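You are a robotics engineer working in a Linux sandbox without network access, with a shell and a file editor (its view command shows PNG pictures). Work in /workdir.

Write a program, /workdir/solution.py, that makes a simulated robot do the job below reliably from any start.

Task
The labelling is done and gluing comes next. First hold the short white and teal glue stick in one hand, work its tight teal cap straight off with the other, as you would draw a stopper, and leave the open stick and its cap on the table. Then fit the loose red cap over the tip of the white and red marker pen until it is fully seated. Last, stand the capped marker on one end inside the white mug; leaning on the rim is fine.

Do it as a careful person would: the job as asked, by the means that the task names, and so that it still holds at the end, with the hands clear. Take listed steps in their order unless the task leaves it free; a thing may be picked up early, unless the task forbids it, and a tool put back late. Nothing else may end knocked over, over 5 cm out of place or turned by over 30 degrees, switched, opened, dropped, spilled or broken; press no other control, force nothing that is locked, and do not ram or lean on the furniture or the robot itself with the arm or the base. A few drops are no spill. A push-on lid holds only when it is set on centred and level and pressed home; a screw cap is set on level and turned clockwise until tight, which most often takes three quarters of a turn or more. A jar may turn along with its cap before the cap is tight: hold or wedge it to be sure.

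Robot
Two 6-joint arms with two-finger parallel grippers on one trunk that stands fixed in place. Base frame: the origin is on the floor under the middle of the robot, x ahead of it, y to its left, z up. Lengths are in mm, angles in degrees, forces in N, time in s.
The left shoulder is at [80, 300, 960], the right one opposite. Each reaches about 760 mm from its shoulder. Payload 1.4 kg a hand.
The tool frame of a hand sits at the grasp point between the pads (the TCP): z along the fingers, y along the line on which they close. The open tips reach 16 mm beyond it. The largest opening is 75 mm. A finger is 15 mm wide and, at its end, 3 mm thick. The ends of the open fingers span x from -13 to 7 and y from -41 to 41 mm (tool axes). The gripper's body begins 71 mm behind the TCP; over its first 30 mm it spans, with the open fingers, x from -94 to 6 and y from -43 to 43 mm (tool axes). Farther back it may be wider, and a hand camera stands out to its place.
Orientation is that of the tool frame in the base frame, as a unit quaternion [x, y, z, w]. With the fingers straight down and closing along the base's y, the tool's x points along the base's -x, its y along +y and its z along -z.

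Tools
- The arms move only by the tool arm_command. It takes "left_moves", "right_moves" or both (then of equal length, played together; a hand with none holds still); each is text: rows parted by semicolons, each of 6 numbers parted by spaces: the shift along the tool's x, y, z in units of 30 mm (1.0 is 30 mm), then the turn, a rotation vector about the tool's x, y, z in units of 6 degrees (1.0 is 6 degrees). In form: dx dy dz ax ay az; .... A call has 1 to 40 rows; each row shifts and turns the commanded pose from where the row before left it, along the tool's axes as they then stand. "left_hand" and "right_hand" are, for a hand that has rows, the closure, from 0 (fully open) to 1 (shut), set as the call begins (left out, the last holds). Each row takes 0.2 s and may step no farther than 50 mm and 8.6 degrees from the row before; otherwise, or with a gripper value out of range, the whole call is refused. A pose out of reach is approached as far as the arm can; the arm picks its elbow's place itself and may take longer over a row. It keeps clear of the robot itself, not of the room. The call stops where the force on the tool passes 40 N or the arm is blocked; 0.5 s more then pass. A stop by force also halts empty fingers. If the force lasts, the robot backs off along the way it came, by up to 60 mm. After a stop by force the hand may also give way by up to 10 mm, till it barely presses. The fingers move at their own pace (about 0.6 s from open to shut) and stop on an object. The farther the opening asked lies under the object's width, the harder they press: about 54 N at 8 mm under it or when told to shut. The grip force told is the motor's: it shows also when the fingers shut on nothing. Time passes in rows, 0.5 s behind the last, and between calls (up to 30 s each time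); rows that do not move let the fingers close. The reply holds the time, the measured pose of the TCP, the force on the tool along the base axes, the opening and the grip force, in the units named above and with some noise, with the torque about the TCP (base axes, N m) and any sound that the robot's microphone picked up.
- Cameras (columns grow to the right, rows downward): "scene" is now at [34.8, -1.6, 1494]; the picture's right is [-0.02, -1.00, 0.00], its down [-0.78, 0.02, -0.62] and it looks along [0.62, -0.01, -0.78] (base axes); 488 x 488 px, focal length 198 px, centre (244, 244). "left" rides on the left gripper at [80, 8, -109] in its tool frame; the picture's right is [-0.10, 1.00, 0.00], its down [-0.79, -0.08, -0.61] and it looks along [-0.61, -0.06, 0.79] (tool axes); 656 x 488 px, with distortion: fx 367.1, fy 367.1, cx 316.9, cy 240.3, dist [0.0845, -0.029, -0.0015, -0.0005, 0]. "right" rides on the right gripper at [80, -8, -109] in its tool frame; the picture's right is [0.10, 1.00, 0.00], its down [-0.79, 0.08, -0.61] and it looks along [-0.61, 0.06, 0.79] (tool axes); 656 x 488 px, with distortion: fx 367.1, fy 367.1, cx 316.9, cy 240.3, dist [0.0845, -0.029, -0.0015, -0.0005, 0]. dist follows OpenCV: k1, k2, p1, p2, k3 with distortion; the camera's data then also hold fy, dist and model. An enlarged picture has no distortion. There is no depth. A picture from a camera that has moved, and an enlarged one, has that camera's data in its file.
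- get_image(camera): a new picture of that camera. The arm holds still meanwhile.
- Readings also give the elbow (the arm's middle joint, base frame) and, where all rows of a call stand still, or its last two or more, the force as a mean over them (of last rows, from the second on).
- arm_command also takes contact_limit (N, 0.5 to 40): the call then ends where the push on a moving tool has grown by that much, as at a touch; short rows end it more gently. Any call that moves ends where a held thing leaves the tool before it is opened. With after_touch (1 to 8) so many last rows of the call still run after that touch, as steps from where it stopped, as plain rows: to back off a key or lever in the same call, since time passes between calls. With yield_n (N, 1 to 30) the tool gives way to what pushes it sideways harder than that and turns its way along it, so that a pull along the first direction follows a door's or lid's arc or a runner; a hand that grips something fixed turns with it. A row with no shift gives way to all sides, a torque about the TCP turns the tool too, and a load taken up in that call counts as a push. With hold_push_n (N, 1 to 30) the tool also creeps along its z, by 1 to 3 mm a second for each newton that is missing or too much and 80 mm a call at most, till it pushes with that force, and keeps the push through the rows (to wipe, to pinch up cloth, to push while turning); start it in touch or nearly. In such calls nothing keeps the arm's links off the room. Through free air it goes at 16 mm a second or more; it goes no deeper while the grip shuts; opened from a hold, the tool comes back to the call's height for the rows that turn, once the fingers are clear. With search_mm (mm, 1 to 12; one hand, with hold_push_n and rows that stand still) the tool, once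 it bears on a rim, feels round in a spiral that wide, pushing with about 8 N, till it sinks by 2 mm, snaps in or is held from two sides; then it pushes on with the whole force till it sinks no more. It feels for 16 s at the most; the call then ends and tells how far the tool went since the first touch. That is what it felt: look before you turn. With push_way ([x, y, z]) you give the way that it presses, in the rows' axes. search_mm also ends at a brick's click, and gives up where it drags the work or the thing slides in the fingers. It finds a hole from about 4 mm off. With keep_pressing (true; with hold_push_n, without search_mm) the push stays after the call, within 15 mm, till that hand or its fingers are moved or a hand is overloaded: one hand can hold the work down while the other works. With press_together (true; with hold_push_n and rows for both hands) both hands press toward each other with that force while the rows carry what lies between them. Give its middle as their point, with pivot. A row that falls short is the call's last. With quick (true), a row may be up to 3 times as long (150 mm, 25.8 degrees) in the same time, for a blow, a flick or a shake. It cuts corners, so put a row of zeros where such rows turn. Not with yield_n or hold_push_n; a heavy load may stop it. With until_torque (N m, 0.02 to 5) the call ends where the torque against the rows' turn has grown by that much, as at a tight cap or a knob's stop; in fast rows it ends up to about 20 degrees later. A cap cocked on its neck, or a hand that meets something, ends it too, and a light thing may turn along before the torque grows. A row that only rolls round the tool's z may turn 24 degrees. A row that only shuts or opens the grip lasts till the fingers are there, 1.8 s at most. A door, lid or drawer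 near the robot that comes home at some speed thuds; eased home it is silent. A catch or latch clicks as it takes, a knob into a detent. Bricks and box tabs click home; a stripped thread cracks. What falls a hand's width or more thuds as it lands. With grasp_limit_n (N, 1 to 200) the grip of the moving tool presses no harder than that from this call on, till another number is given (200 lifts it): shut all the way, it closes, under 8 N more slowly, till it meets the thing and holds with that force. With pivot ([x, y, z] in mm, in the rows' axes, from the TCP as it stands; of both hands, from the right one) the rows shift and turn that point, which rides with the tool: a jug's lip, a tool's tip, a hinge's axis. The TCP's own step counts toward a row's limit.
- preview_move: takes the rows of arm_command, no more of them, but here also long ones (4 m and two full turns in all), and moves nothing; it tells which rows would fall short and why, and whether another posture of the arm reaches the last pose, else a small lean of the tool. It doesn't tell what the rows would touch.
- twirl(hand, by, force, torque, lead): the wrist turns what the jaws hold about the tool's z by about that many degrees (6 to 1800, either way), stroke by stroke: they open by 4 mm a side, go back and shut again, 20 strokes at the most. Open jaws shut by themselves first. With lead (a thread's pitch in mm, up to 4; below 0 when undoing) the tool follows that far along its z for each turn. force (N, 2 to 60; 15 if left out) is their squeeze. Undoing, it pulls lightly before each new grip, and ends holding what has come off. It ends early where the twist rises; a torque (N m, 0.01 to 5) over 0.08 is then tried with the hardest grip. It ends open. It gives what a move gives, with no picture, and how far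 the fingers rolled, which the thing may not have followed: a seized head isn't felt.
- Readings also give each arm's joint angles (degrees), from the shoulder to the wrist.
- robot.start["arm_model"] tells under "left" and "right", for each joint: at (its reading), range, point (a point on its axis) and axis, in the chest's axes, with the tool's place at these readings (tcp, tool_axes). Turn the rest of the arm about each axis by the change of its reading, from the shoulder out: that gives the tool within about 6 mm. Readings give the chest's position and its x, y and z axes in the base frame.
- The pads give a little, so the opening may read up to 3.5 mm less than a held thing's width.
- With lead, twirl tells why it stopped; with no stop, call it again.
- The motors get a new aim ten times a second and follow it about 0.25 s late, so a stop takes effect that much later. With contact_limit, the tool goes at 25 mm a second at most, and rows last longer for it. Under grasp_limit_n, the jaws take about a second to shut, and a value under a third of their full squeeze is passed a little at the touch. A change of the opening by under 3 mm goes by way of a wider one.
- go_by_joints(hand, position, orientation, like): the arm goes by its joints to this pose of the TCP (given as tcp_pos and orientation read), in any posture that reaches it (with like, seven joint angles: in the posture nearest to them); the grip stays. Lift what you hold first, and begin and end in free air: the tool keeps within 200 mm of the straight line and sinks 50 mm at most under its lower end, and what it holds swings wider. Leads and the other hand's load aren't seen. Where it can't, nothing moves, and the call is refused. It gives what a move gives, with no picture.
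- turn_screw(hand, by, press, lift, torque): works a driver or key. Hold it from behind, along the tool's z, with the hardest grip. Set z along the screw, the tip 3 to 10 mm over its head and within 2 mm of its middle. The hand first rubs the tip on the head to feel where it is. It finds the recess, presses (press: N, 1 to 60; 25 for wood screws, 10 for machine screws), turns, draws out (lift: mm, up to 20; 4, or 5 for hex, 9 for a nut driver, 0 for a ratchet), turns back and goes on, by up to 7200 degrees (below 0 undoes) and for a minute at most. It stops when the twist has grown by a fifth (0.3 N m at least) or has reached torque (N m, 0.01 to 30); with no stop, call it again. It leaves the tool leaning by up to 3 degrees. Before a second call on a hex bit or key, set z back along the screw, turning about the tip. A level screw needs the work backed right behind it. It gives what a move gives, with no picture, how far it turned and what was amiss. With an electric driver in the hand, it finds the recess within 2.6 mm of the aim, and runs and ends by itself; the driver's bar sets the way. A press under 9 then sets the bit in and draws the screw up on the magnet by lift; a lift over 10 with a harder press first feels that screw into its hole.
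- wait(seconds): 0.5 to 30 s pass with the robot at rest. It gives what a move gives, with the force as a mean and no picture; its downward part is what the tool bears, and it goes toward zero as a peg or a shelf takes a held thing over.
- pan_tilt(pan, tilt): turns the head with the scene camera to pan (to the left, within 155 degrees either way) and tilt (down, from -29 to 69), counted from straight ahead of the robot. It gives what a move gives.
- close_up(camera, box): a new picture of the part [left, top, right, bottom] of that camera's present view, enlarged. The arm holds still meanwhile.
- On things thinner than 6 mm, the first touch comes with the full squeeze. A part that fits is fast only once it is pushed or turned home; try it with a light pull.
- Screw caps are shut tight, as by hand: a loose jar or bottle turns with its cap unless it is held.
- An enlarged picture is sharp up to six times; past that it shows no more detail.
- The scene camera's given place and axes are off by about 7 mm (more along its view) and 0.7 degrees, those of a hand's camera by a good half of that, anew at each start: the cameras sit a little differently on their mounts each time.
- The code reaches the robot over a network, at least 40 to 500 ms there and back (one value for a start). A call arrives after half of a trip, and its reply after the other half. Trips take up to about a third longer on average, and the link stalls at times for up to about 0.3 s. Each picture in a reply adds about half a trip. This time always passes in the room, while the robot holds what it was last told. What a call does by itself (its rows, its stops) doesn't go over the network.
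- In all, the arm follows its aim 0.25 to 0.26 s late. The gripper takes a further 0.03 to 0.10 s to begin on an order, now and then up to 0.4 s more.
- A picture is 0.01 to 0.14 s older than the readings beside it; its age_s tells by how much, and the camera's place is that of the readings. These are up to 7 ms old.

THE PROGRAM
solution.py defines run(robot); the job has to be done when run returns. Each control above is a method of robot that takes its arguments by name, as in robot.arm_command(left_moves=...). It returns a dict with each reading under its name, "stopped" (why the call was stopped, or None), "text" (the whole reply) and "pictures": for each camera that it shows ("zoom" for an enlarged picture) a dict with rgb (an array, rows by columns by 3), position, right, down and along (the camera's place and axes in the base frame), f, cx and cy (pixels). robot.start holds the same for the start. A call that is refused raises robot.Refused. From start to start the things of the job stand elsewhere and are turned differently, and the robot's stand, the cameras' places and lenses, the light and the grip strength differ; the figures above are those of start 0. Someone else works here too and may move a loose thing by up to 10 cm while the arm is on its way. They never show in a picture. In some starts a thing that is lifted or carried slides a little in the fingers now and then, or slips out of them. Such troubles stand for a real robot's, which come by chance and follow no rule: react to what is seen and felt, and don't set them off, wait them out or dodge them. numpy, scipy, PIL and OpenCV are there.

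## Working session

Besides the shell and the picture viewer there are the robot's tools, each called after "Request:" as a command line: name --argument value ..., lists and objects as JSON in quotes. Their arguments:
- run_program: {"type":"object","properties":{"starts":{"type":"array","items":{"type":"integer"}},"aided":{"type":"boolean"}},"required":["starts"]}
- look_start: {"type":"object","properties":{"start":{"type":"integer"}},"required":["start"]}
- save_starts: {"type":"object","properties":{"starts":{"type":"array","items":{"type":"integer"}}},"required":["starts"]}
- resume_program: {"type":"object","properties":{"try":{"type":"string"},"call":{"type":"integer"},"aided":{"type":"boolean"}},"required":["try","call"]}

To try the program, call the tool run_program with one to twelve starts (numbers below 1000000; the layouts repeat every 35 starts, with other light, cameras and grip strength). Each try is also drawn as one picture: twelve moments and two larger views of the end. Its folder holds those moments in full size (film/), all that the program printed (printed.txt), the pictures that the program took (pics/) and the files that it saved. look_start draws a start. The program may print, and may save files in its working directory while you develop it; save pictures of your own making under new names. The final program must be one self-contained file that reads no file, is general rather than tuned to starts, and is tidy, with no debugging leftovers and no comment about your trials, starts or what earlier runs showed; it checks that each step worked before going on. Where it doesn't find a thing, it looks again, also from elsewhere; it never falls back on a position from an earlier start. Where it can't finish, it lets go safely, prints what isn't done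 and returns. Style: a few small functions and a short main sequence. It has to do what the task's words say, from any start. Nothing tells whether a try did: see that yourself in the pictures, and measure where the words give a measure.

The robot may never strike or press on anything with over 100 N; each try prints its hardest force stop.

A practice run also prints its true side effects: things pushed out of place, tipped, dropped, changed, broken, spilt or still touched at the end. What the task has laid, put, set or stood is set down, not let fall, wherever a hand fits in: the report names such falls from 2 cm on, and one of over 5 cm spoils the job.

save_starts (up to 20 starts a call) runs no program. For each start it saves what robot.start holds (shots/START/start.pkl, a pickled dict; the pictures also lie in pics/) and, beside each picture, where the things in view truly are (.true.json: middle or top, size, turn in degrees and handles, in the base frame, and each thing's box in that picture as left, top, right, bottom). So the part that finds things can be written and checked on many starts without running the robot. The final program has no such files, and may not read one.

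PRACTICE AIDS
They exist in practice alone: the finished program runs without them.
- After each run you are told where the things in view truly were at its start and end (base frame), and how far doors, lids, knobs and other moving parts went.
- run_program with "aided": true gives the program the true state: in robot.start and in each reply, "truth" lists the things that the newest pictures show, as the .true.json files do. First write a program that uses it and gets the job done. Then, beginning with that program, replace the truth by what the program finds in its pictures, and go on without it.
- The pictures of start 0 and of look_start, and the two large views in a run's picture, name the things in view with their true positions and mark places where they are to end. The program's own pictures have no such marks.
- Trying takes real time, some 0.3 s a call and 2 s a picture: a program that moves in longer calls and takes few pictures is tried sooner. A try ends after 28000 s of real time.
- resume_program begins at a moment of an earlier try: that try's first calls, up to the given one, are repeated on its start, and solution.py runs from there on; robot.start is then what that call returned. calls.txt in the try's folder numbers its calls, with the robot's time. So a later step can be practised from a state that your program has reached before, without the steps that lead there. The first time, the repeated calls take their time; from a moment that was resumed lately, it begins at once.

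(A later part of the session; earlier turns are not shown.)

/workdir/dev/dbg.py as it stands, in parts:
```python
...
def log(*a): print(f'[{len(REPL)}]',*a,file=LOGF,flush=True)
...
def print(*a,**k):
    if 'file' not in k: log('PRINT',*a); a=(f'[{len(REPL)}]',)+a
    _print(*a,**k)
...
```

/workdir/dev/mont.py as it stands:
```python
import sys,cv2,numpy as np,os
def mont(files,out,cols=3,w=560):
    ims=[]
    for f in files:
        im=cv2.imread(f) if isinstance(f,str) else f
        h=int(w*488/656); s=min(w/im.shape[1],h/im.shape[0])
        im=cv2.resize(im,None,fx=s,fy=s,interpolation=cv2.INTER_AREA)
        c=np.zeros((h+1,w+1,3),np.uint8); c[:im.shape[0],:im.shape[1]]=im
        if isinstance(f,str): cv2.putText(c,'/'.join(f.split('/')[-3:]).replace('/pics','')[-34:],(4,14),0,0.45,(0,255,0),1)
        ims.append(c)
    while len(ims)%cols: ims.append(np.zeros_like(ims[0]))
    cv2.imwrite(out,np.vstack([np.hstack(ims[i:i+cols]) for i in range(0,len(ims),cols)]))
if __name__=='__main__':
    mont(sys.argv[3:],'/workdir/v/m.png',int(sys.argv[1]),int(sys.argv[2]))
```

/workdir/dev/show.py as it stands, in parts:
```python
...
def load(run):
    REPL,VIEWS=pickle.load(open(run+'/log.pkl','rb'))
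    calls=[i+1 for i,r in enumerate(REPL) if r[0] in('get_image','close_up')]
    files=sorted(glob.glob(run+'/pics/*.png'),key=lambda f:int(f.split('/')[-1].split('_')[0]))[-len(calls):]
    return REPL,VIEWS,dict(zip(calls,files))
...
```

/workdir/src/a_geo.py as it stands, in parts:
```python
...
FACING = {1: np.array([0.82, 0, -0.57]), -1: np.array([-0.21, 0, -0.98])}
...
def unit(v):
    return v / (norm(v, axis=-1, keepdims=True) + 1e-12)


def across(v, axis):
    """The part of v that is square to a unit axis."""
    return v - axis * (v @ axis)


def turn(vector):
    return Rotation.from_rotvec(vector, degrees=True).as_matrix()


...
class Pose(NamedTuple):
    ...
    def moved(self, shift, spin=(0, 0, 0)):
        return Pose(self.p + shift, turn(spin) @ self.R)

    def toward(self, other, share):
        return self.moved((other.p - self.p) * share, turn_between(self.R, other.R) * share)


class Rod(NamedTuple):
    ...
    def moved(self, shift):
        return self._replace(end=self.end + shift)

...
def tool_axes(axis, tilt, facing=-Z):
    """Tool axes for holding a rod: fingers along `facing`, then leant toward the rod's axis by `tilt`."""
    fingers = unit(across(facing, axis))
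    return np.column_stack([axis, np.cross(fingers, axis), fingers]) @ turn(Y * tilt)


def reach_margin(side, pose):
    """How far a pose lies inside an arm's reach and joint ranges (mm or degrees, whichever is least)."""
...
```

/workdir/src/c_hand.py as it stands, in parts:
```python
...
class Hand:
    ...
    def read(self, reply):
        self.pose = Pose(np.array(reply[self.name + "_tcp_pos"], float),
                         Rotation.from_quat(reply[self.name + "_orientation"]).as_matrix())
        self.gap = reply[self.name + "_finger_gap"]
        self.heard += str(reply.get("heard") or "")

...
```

```bash
cd /workdir && cat > dev/tr.sh <<'EOF'
#!/bin/sh
# tr.sh RUN FROM TO [regex]
awk -F'[][]' -v a=$2 -v b=$3 '$2>=a && $2<=b' /workdir/runs/$1/trace.txt | grep -E "${4:-.}" | sed 's/<attempt//; s/, /,/g; s/  */ /g' | cut -c1-165
EOF
chmod +x dev/tr.sh; dev/tr.sh 017_start0 160 177; echo; dev/tr.sh 017_start24 58 134 'fit|LOAD|EXTRA|STRAIN|PRINT|lay_down|lower|open_glue<att'; PYTHONPATH=$PYTHONPATH:dev python dev/show.py runs/017_start0 176 177 runs/017_start9 224 runs/017_start24 -3
```

```text
[161] fit marker share 0.70 OK end [437.23 66.82 757.09] axis [-0.014,-0.999,-0.04]
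[161] LOAD left marker [-23.85 0.16 -5.11] [ 0.86 -0. 0.51] gap 15.6 held mid [436.28 -0.12 754.42]
[162] mv l take<fetch<cap_marker at [441.4,50.1,799.0] lead [2.6,-0.4,8.6] [0.9,-1.2,0.0] F [0.7,-0.3,-2.2] gap 15.6 marg 6
[164] fit marker share 0.73 OK end [441.85 73.92 793. ] axis [-0.001,-0.996,-0.086]
[164] LOAD left marker [-24.11 0.06 -4.73] [ 0.86 -0. 0.5 ] gap 15.6 held mid [441.81 7.18 787.21]
[164] MEETING_POSES [array([470.47,-99.86,861.46]),array([463.4 , 25.78,864.6 ])]
[165] mv r travel<cap_marker at [480.2,-412.5,941.3] lead [0.8,0.5,1.1] [0.1,-0.2,0.1] F [-0.5,0.1,0.7] gap 16.0 marg 1
[165] mv l travel<cap_marker at [444.2,50.2,891.0] lead [-0.2,-0.5,9.0] [0.7,-1.4,-0.1] F [0.0,-0.2,-2.6] gap 15.6 marg 6
[166] EXTRA {'right hand out of reach,approached as far as the arm can': 'row 1 (row 1: joint 4 at its end (1 is at the shoulder); short by 11.0 mm and 5.0 degrees)'
[166] mv r travel<cap_marker at [480.3,-411.3,940.1] lead [-9.8,256.4,-40.1] [35.7,52.4,-86.9] F [-5.2,1.8,-1.4] gap 16.0 marg 22
[166] mv l travel<cap_marker at [448.5,51.0,894.9] lead [14.9,34.8,5.1] [-4.5,-49.9,-2.7] F [6.4,-1.8,-0.2] gap 15.6 marg 18
[167] EXTRA {'right hand out of reach,approached as far as the arm can': 'row 1 (row 1: joint 4 at its end (1 is at the shoulder); short by 11.0 mm and 5.0 degrees)'
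[167] mv r travel<cap_marker at [475.8,-408.0,935.1] lead [-5.3,253.1,-73.6] [34.8,51.0,-85.5] F [-12.1,2.2,-4.6] gap 16.0 marg 28
[167] mv l travel<cap_marker at [445.6,51.5,891.8] lead [17.8,34.3,-27.2] [-4.6,-50.1,-2.6] F [5.5,-1.4,-0.7] gap 15.6 marg 18
[169] fit marker share 0.78 OK end [446.76 74.57 883.83] axis [0.016,-0.97,-0.244]
[169] LOAD left marker [-24.17 -0.41 -2.56] [0.77 0. 0.63] gap 15.6 held mid [447.86 9.61 867.46]
[171] fit red cap share 0.78 OK end [ 480.89 -408.64 947.31] axis [-0.549,0.012,-0.836]
[171] LOAD right red cap [ -4.87 -0.2 -11.49] [ 0.55 -0. 0.83] gap 16.0 held mid [ 469.37 -408.39 929.76]
[172] EXTRA {'left hand out of reach,approached as far as the arm can': 'row 6 (row 6: joint 6 at its end (1 is at the shoulder); short by 7.0 mm and 0.0 degrees)'}
[172] mv l cap_marker at [452.4,0.9,902.8] lead [-5.7,-257.4,16.8] [-11.5,-48.6,-6.3] F [2.3,-0.3,0.2] gap 15.6 marg -0
[173] mv l circle<cap_marker at [452.7,1.1,899.7] lead [-0.3,-0.2,3.1] [-0.1,-0.4,0.0] F [-1.6,1.1,0.0] gap 15.6 marg 0
[174] EXTRA {'right hand out of reach,approached as far as the arm can': 'row 1 (row 1: joint 4 at its end (1 is at the shoulder); short by 5.0 mm and 0.0 degrees)'}
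[174] mv r circle<cap_marker at [476.1,-408.1,936.1] lead [-0.3,0.1,-1.0] [0.1,0.1,0.0] F [-5.0,1.4,-2.4] gap 16.0 marg 1
[177] fit red cap share 0.77 OK end [ 480.24 -408.45 948.32] axis [-0.528,0.011,-0.849]
[177] PRINT Trouble: the marker's tip and its cap are not both in sight

[58] mv l strain<open_glue at [404.0,-27.2,867.4] lead [2.7,6.9,0.2] [-0.0,-0.2,0.9] F [1.3,-5.6,-0.5] gap 19.8 marg 8
[58] mv r strain<open_glue at [412.5,-80.2,869.9] lead [-1.2,-8.0,-3.4] [-0.4,0.1,0.2] F [-2.2,5.0,-0.1] gap 20.0 marg 14
[59] mv l strain<open_glue at [402.9,-26.8,866.6] lead [3.9,9.5,0.6] [-0.0,-0.1,1.6] F [2.3,-6.2,-0.3] gap 19.8 marg 8
[59] mv r strain<open_glue at [411.3,-79.9,868.9] lead [0.1,-11.3,-2.7] [-1.3,-0.3,0.4] F [3.1,6.2,-0.5] gap 20.0 marg 14
[60] mv l strain<open_glue at [402.3,-26.4,867.7] lead [5.9,12.1,-0.0] [0.3,0.2,2.4] F [2.2,-8.9,0.4] gap 19.8 marg 7
[60] mv r strain<open_glue at [410.5,-80.4,869.9] lead [2.2,-13.8,-3.1] [-2.1,-1.0,0.4] F [-4.7,6.0,-0.5] gap 20.0 marg 14
[61] mv l strain<open_glue at [402.8,-25.8,868.9] lead [7.4,14.5,-1.7] [0.5,0.6,3.1] F [1.5,-9.1,-3.5] gap 19.8 marg 7
[61] mv r strain<open_glue at [411.0,-80.1,870.4] lead [3.7,-17.1,-4.1] [-2.8,-1.8,0.1] F [0.4,7.0,-1.3] gap 20.0 marg 14
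[62] mv l strain<open_glue at [403.3,-25.3,869.8] lead [8.4,16.9,-4.0] [0.7,0.9,3.6] F [1.1,-7.9,-2.9] gap 19.8 marg 7
[62] mv r strain<open_glue at [412.0,-80.2,871.7] lead [4.2,-20.0,-6.7] [-3.4,-1.7,-0.2] F [1.1,7.1,-0.2] gap 20.0 marg 14
[63] mv l strain<open_glue at [403.5,-25.0,869.8] lead [9.0,19.6,-6.5] [1.1,1.2,4.1] F [0.9,-10.6,-2.2] gap 19.8 marg 7
[63] mv r strain<open_glue at [412.2,-80.3,871.7] lead [4.7,-22.9,-9.1] [-4.1,-1.5,-0.6] F [2.6,8.3,0.9] gap 20.0 marg 14
[64] EXTRA {'heard': 'pop'}
[64] mv l strain<open_glue at [412.7,-4.6,861.2] lead [0.3,2.2,-0.4] [-0.0,0.3,1.0] F [1.1,0.1,-1.2] gap 19.8 marg 7
[64] mv r strain<open_glue at [418.7,-104.6,860.7] lead [-1.3,-1.7,-0.6] [-0.5,-0.1,0.4] F [1.0,0.6,0.2] gap 20.0 marg 14
[64] STRAIN True
[65] mv l open_glue at [402.8,41.3,860.0] lead [1.3,0.5,6.0] [-0.4,-0.9,-0.1] F [1.9,-2.8,-3.6] gap 19.8 marg 13
[65] mv r open_glue at [412.7,-148.6,868.2] lead [-0.0,-0.1,2.4] [0.4,0.1,0.1] F [1.4,-0.5,0.4] gap 20.0 marg 24
[68] EXTRA {'right hand out of reach,approached as far as the arm can': 'row 8 (row 8: joint 4 at its end (1 is at the shoulder); short by 9.0 mm and 3.0 degrees)'}
[69] EXTRA {'right hand out of reach,approached as far as the arm can': 'row 1 (row 1: joint 4 at its end (1 is at the shoulder); short by 9.0 mm and 3.0 degrees)'}
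[72] fit open glue stick share 0.39 OK end [460.81 234.42 920.71] axis [-0.582,-0.717,-0.384]
[72] LOAD left open glue stick [-27.42 -0.49 -3. ] [0.88 0.01 0.48] gap 19.8 held mid [436.97 205.02 904.97]
[73] EXTRA {'left hand out of reach,approached as far as the arm can': "row 11 (row 11: the arm can't take that pose from this posture; short by 21.0 mm and 2.0 degr
[73] mv l travel<lay_down<put_away_glue at [544.8,-14.2,1064.9] lead [-154.9,-73.8,-164.9] [22.3,24.9,-17.2] F [-6.1,2.8,-2.7] gap 19.8 marg 6
[74] mv l travel<lay_down<put_away_glue at [384.3,-89.7,803.6] lead [5.6,1.7,-5.2] [0.6,-0.8,0.1] F [-6.5,3.5,1.3] gap 19.8 marg 25
[76] fit open glue stick share 0.63 OK end [401.66 -70.44 797.18] axis [-0.655,-0.755,-0.022]
[76] LOAD left open glue stick [-25.74 -1.12 -7.31] [0.86 0.02 0.51] gap 19.8 held mid [ 374.8 -101.41 796.28]
[77] mv l lower<lay_down<put_away_glue at [384.3,-90.1,800.7] lead [5.6,2.1,-6.3] [0.4,-1.0,0.2] F [-5.4,4.6,1.0] gap 19.8 marg 26
[78] mv l lower<lay_down<put_away_glue at [384.8,-90.7,797.6] lead [5.1,2.7,-7.2] [0.6,-0.8,0.1] F [0.4,0.2,0.0] gap 19.8 marg 26
[79] mv l lower<lay_down<put_away_glue at [385.4,-91.2,794.8] lead [4.5,3.2,-8.4] [0.6,-0.6,0.2] F [-1.2,1.1,0.5] gap 19.8 marg 27
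[80] mv l lower<lay_down<put_away_glue at [385.1,-90.8,790.7] lead [4.8,2.8,-8.3] [0.6,-0.8,0.1] F [-1.7,1.7,0.9] gap 19.8 marg 27
[81] mv l lower<lay_down<put_away_glue at [384.9,-91.3,785.6] lead [5.0,3.3,-7.2] [0.6,-0.8,0.1] F [-1.2,1.8,1.1] gap 19.8 marg 28
[82] mv l lower<lay_down<put_away_glue at [385.0,-91.4,781.7] lead [4.9,3.4,-7.3] [0.6,-0.8,0.1] F [-1.4,1.2,0.7] gap 19.8 marg 28
[83] mv l lower<lay_down<put_away_glue at [385.0,-91.1,778.4] lead [4.9,3.1,-8.0] [0.6,-0.6,0.2] F [0.3,0.6,1.9] gap 19.8 marg 29
[84] mv l lower<lay_down<put_away_glue at [383.9,-91.4,776.4] lead [6.0,3.4,-10.0] [0.7,-0.9,0.3] F [-3.3,2.0,2.6] gap 19.8 marg 29
[85] mv l lower<lay_down<put_away_glue at [384.8,-91.9,776.2] lead [5.1,3.9,-13.8] [1.0,-0.7,0.3] F [0.1,0.3,3.1] gap 19.8 marg 30
[86] mv l lower<lay_down<put_away_glue at [384.7,-91.8,776.6] lead [5.2,3.8,-7.2] [1.0,-0.8,0.2] F [-0.9,2.2,1.6] gap 19.8 marg 29
[89] mv l lay_down<put_away_glue at [380.2,-88.2,821.7] lead [9.7,0.2,7.7] [-0.1,-2.1,0.2] F [0.0,-0.1,-1.4] gap 44.6 marg 20
[91] EXTRA {'right hand out of reach,approached as far as the arm can': 'row 2 (row 2: joint 4 at its end (1 is at the shoulder); short by 9.0 mm and 3.0 degrees)'}
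[92] EXTRA {'right hand out of reach,approached as far as the arm can': 'row 2 (row 2: joint 4 at its end (1 is at the shoulder); short by 17.0 mm and 5.0 degrees)'}
[95] fit glue cap share 0.94 OK end [ 454.37 -303.65 914.89] axis [-0.712,0.638,-0.294]
[95] LOAD right glue cap [-12.69 -0.2 0.82] [0.84 0. 0.54] gap 20.0 held mid [ 444.48 -294.78 910.81]
[96] mv r travel<lay_down<put_away_glue at [441.7,-189.5,892.6] lead [-1.5,5.8,7.4] [0.8,-0.8,-0.1] F [3.5,-1.7,-0.3] gap 20.0 marg 30
[97] mv r travel<lay_down<put_away_glue at [443.1,-188.4,796.4] lead [-2.9,4.7,-1.0] [0.7,0.5,-0.1] F [0.2,-0.2,1.6] gap 20.0 marg 30
[99] fit glue cap share 0.79 OK end [ 443.25 -197.96 788.31] axis [-0.006,0.999,-0.035]
[99] LOAD right glue cap [-12.39 0.14 1.79] [ 0.83 -0. 0.56] gap 20.0 held mid [ 443.16 -184.07 787.83]
[100] mv r lower<lay_down<put_away_glue at [443.1,-188.5,792.4] lead [-2.9,4.8,-1.0] [0.7,0.5,-0.1] F [0.4,-0.8,1.7] gap 20.0 marg 30
[101] mv r lower<lay_down<put_away_glue at [443.5,-188.1,788.8] lead [-3.3,4.4,-1.4] [0.7,0.5,-0.1] F [0.1,-0.5,1.1] gap 20.0 marg 30
[102] mv r lower<lay_down<put_away_glue at [443.4,-188.0,785.0] lead [-3.2,4.3,-1.6] [0.7,0.5,-0.1] F [0.0,-0.3,1.3] gap 20.0 marg 30
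[103] mv r lower<lay_down<put_away_glue at [443.6,-188.3,780.3] lead [-3.4,4.6,-0.9] [0.7,0.3,-0.1] F [0.1,-0.6,0.9] gap 20.0 marg 30
[104] mv r lower<lay_down<put_away_glue at [443.6,-188.5,776.5] lead [-3.4,4.8,-1.1] [0.7,0.5,-0.1] F [0.3,-0.3,0.9] gap 20.0 marg 30
[105] mv r lower<lay_down<put_away_glue at [443.6,-188.1,772.8] lead [-3.4,4.4,-1.4] [0.7,0.3,-0.1] F [0.9,-0.3,-0.2] gap 20.0 marg 30
[106] mv r lower<lay_down<put_away_glue at [443.9,-187.6,771.8] lead [-3.7,3.9,-4.4] [0.1,0.5,0.0] F [-0.4,-0.8,2.6] gap 20.0 marg 30
[107] mv r lower<lay_down<put_away_glue at [444.1,-186.5,771.4] lead [-3.9,2.8,-8.0] [-0.3,0.5,-0.1] F [-1.3,-0.4,3.9] gap 20.0 marg 30
[108] mv r lower<lay_down<put_away_glue at [444.0,-186.2,771.8] lead [-3.8,2.5,-1.4] [-0.3,0.5,-0.1] F [0.9,-1.5,0.7] gap 20.0 marg 30
[111] mv r lay_down<put_away_glue at [437.8,-186.7,821.7] lead [2.4,3.0,8.7] [-0.0,-1.1,0.0] F [-0.4,0.5,-1.5] gap 44.9 marg 30
[115] fit red cap share 0.99 OK end [466.58 93.22 791.23] axis [0.009,-0.005,-1.0]
[116] EXTRA {'right hand out of reach,approached as far as the arm can': 'row 13 (row 13: the arm would meet the other arm; short by 5.0 mm and 1.0 degrees)'}
[117] EXTRA {'right hand out of reach,approached as far as the arm can': 'row 1 (row 1: the arm would meet the other arm; short by 17.0 mm and 2.0 degrees)'}
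[119] fit red cap share 1.00 OK end [458.38 97.54 794.1 ] axis [-0.009,0.017,-1.0]
[120] EXTRA {'right hand out of reach,approached as far as the arm can': 'row 1 (row 1: the arm would meet the other arm; short by 10.0 mm and 1.0 degrees)'}
[121] EXTRA {'right hand out of reach,approached as far as the arm can': 'row 1 (row 1: the arm would meet the other arm; short by 9.0 mm and 1.0 degrees)'}
[122] EXTRA {'right hand out of reach,approached as far as the arm can': 'row 1 (row 1: the arm would meet the other arm; short by 9.0 mm and 1.0 degrees)'}
[124] fit red cap share 1.00 OK end [457.84 95.61 795.17] axis [-0.003,0.028,-1.0]
[125] EXTRA {'right hand out of reach,approached as far as the arm can': 'row 1 (row 1: the arm would meet the other arm; short by 10.0 mm and 1.0 degrees)'}
[126] EXTRA {'right hand out of reach,approached as far as the arm can': 'row 1 (row 1: the arm would meet the other arm; short by 9.0 mm and 1.0 degrees)'}
[127] EXTRA {'right hand out of reach,approached as far as the arm can': 'row 1 (row 1: the arm would meet the other arm; short by 10.0 mm and 1.0 degrees)'}
[129] fit red cap share 0.99 OK end [457.26 95.16 795.05] axis [-0.001,0.035,-0.999]
[130] EXTRA {'right hand out of reach,approached as far as the arm can': 'row 1 (row 1: the arm would meet the other arm; short by 10.0 mm and 1.0 degrees)'}
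[131] EXTRA {'right hand out of reach,approached as far as the arm can': 'row 1 (row 1: the arm would meet the other arm; short by 10.0 mm and 1.0 degrees)'}
[134] PRINT Trouble: the right hand does not hold the red cap
```

View /workdir/v/m.png

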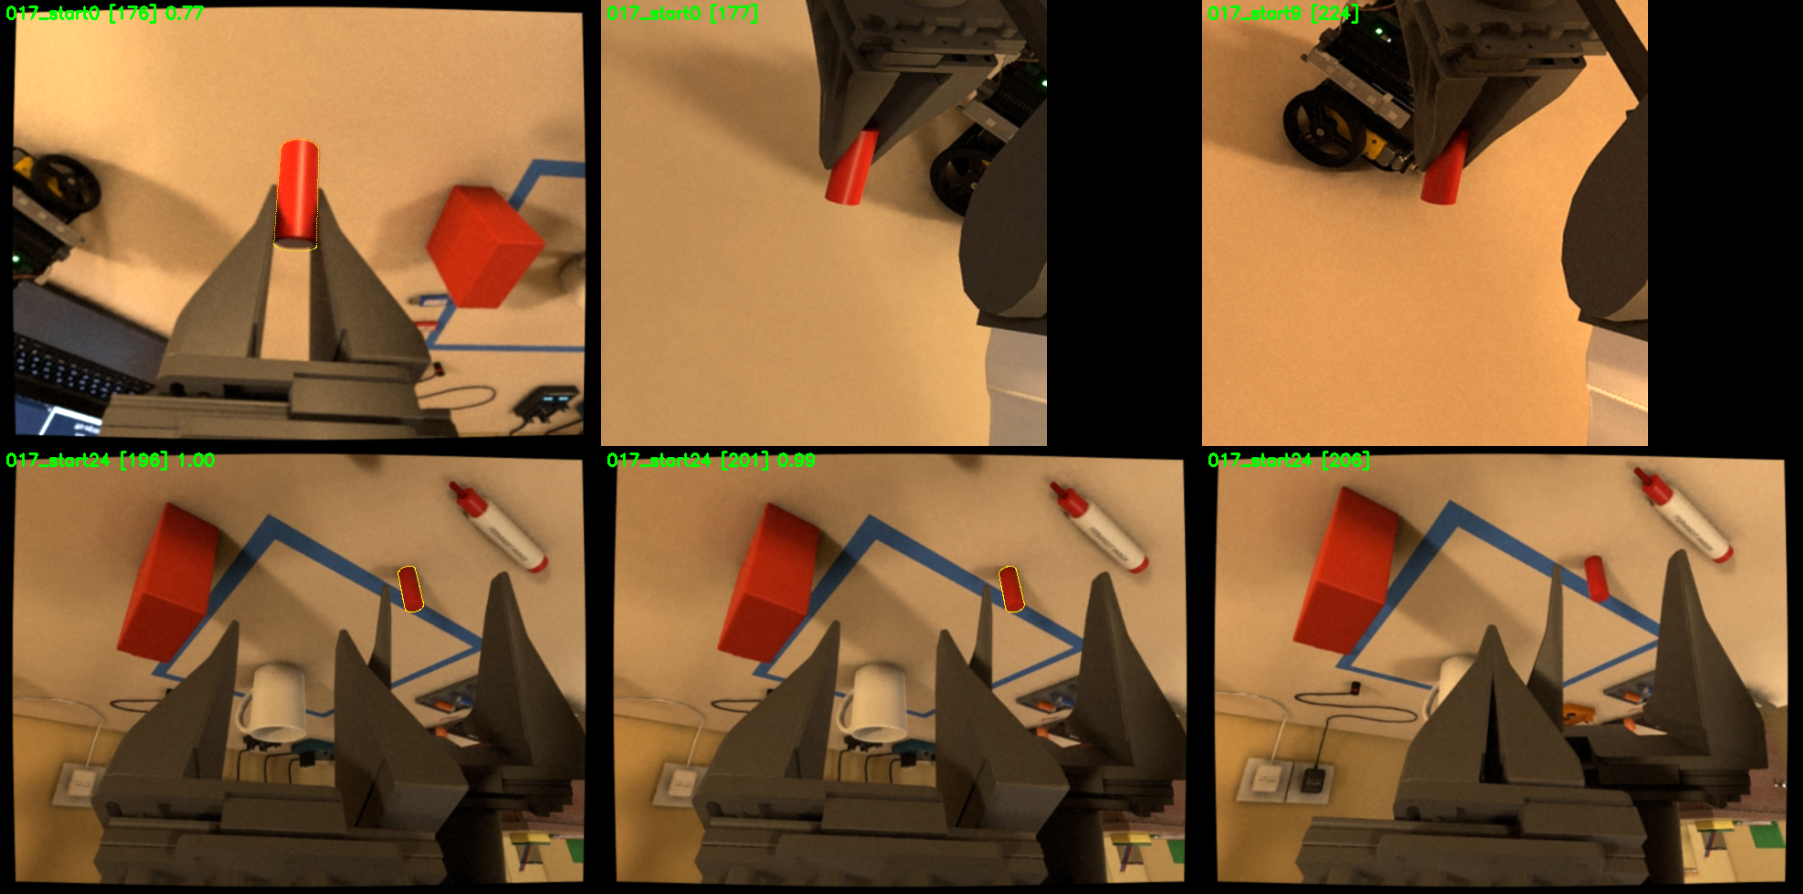

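```bash
cd /workdir && grep -h 'LOAD left marker' runs/017_start0/trace.txt runs/017_start9/trace.txt | cut -c1-90; grep -h 'MISFIT\|STRAIN\|heard' runs/017_start*/trace.txt | cut -c1-90; cat > dev/k3.py <<'EOF'
exec(open('src/a_geo.py').read())
def path(side,a,b): return min(reach_margin(side,a.toward(b,s)) for s in np.linspace(0,1,12))
def up(p,z): return p.moved(Z*max(z-p.p[2],0))
def out(side,p): return unit(across(p-[60,300*side,0],Z))
for side in (1,-1):
  T={}
  T['lying']=[Pose(np.array([x,y+(42 if side>0 else -180),770.]),tool_axes(-side*Y,30)) for x in (381,431,481,531) for y in (-47,3,53,103,153)]
  T['cap']=[Pose(p,tool_axes(-Z,55,out(side,p))) for p in [np.array([x+79,y-13,780.]) for x in (381,431,481,531) for y in (-47,3,53,103,153)]+[np.array([400,-120,780.]),np.array([340,-100,780.])]]
  T['meet']=[Pose(np.array([x,y,860.]),tool_axes(-side*Y,t,FACING[side])) for x in (390,450,510) for y in ((0,80) if side>0 else (-200,-100)) for t in ((30,) if side>0 else (30,55))]
  if side>0: T['mug']=[Pose(p,tool_axes(-Z,30,out(side,p))) for p in [np.array([x,y,1000.]) for x in (620,700,780) for y in (-80,50,180)]]
  for z in (880,900):
    print(side,'travel z',z,{k:(round(min(reach_margin(side,up(q,z)) for q in v if reach_margin(side,q)>4))) for k,v in T.items()})
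  for name,P in {'empty':Pose(np.array([330,420*side,940.]),tool_axes(-X,0)),
     'e2':Pose(np.array([330,420*side,920.]),tool_axes(-X,0)),
     'a':Pose(np.array([440,360*side,920.]),tool_axes(-side*Y,30,turn(Y*-20)@-Z)),
     'b':Pose(np.array([460,400*side,930.]),tool_axes(-X,-25)),
     'c':Pose(np.array([450,380*side,920.]),tool_axes(unit(-X-side*Y),15,turn(Y*-25)@-Z)),
     'd':Pose(np.array([440,380*side,920.]),tool_axes(-side*Y,10,turn(Y*-25)@-Z))}.items():
    print('  ',name,round(reach_margin(side,P)),{k:round(min(path(side,P,up(q,890)) for q in v if min(reach_margin(side,q),reach_margin(side,up(q,890)))>4)) for k,v in T.items()})
EOF
python dev/k3.py
```

```text
[161]    LOAD left marker [-23.85   0.16  -5.11] [ 0.86 -0.    0.51] gap 15.6 held mid [43
[164]    LOAD left marker [-24.11   0.06  -4.73] [ 0.86 -0.    0.5 ] gap 15.6 held mid [44
[169]    LOAD left marker [-24.17  -0.41  -2.56] [0.77 0.   0.63] gap 15.6 held mid [447.8
[182]    LOAD left marker [-22.78  -0.06  -4.84] [ 0.72 -0.    0.69] gap 15.6 held mid [45
[195]    LOAD left marker [-22.91  -0.17  -4.68] [ 0.73 -0.    0.69] gap 15.6 held mid [45
[209]    LOAD left marker [-22.72  -0.16  -4.9 ] [ 0.72 -0.    0.69] gap 15.6 held mid [45
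[208]    LOAD left marker [-24.04   0.18  -6.23] [0.85 0.   0.53] gap 15.6 held mid [480.6
[211]    LOAD left marker [-25.12  -0.1   -4.73] [0.86 0.   0.51] gap 15.6 held mid [462.4
[216]    LOAD left marker [-25.46  -0.19  -4.27] [0.87 0.   0.5 ] gap 15.6 held mid [467.0
[229]    LOAD left marker [-25.48  -0.09  -4.3 ] [ 0.87 -0.    0.5 ] gap 15.6 held mid [48
[242]    LOAD left marker [-25.55  -0.12  -4.2 ] [ 0.87 -0.    0.5 ] gap 15.6 held mid [48
[256]    LOAD left marker [-25.58  -0.12  -4.17] [ 0.87 -0.    0.5 ] gap 15.6 held mid [47
[67]    EXTRA {'heard': 'pop'}
[67]    STRAIN True
[64]    EXTRA {'heard': 'pop'}
[64]    STRAIN True
[68]    EXTRA {'heard': 'pop'}
[68]    STRAIN True
1 travel z 880 {'lying': 5, 'cap': -13, 'meet': 7, 'mug': 5}
1 travel z 900 {'lying': 5, 'cap': -19, 'meet': 7, 'mug': 5}
   empty 20 {'lying': 5, 'cap': 6, 'meet': 7, 'mug': 5}
   e2 24 {'lying': 5, 'cap': 6, 'meet': 7, 'mug': 5}
   a 33 {'lying': 5, 'cap': 6, 'meet': 7, 'mug': 5}
   b 46 {'lying': 5, 'cap': 6, 'meet': 7, 'mug': 5}
   c 6 {'lying': 5, 'cap': 6, 'meet': 6, 'mug': 5}
   d 50 {'lying': 5, 'cap': 6, 'meet': 7, 'mug': 5}
-1 travel z 880 {'lying': 5, 'cap': -11, 'meet': 5}
-1 travel z 900 {'lying': 5, 'cap': -17, 'meet': 1}
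   empty 20 {'lying': 5, 'cap': 10, 'meet': -10}
   e2 24 {'lying': 5, 'cap': 10, 'meet': -9}
   a 33 {'lying': 5, 'cap': 10, 'meet': 6}
   b 46 {'lying': 5, 'cap': 10, 'meet': -6}
   c 6 {'lying': 5, 'cap': 6, 'meet': -3}
   d 50 {'lying': 5, 'cap': 10, 'meet': 6}
```

```bash
cd /workdir && cat > dev/hist.py <<'EOF'
import pickle,sys
for run in sys.argv[2:]:
    R,V=pickle.load(open(f'/workdir/runs/{run}/log.pkl','rb')); last=None; print(run,end=': ')
    for i,r in enumerate(R):
        for t in r[2].get('truth',[]):
            if t['name']==sys.argv[1] and r[0] in('get_image','close_up'):
                k=([int(v) for v in t['centre']],int(t['yaw']),t['tilt'])
                if k!=last: print(f'[{i+1}]',*k,end=' | ')
                last=k
    print()
EOF
python dev/hist.py 'glue stick' 016_start0 016_start9 017_start0 017_start9 017_start24; ls runs/017_start24 runs/007_start1; cat runs/00[3-7]_start1/*.txt | grep -i 'side eff' | head
```

```text
016_start0: [4] [430, -141, 760] 0 90 | [29] [432, -140, 760] 1 90 | [32] [420, -138, 806] 1 90 | [37] [512, -68, 868] 0 89 | [46] [513, -67, 865] 0 89 | [49] [512, -67, 865] 0 89 | [58] [512, -67, 864] 0 89 | [64] [513, -67, 867] 0 89 | 
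016_start9: [4] [480, 9, 760] 0 90 | [34] [483, 9, 761] 7 90 | [37] [484, 4, 795] 7 88 | [42] [467, -59, 863] 1 87 | [51] [468, -60, 864] 1 87 | [60] [468, -60, 865] 0 87 | [69] [467, -61, 862] 1 82 | 
017_start0: [4] [430, -141, 760] 0 90 | [31] [431, -139, 761] 0 90 | [34] [418, -137, 793] 2 88 | [39] [513, -49, 870] 1 89 | [42] [513, -49, 869] 1 89 | [50] [512, -49, 869] 1 89 | [53] [512, -49, 868] 1 89 | [73] [505, 67, 896] -4 97 | [75] [505, 67, 897] -4 97 | [79] [364, 134, 791] -13 85 | [95] [370, 133, 761] 177 90 | 
017_start9: [4] [480, 9, 760] 0 90 | [32] [492, 12, 761] 1 89 | [35] [485, 3, 789] 0 86 | [40] [469, -40, 864] 0 88 | [43] [469, -41, 864] 0 88 | [48] [468, -41, 863] 0 88 | [56] [469, -41, 863] 0 88 | [74] [464, 138, 901] -15 105 | [80] [405, 95, 794] 0 91 | [98] [404, 97, 760] -1 90 | 
017_start24: [4] [380, -41, 760] 0 90 | [32] [379, -40, 761] 0 90 | [35] [373, -45, 806] -1 89 | [40] [411, -41, 860] 0 89 | [52] [411, -42, 860] 0 89 | [55] [411, -41, 860] 0 89 | [70] [435, 205, 906] -20 115 | [76] [378, -98, 789] -23 95 | [93] [371, -94, 761] -38 90 | 
runs/007_start1:
calls.txt
film
film.png
log.pkl
pics
printed.txt
solution.py

runs/017_start24:
calls.txt
film
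film.png
log.pkl
pics
printed.txt
solution.py
trace.txt
```

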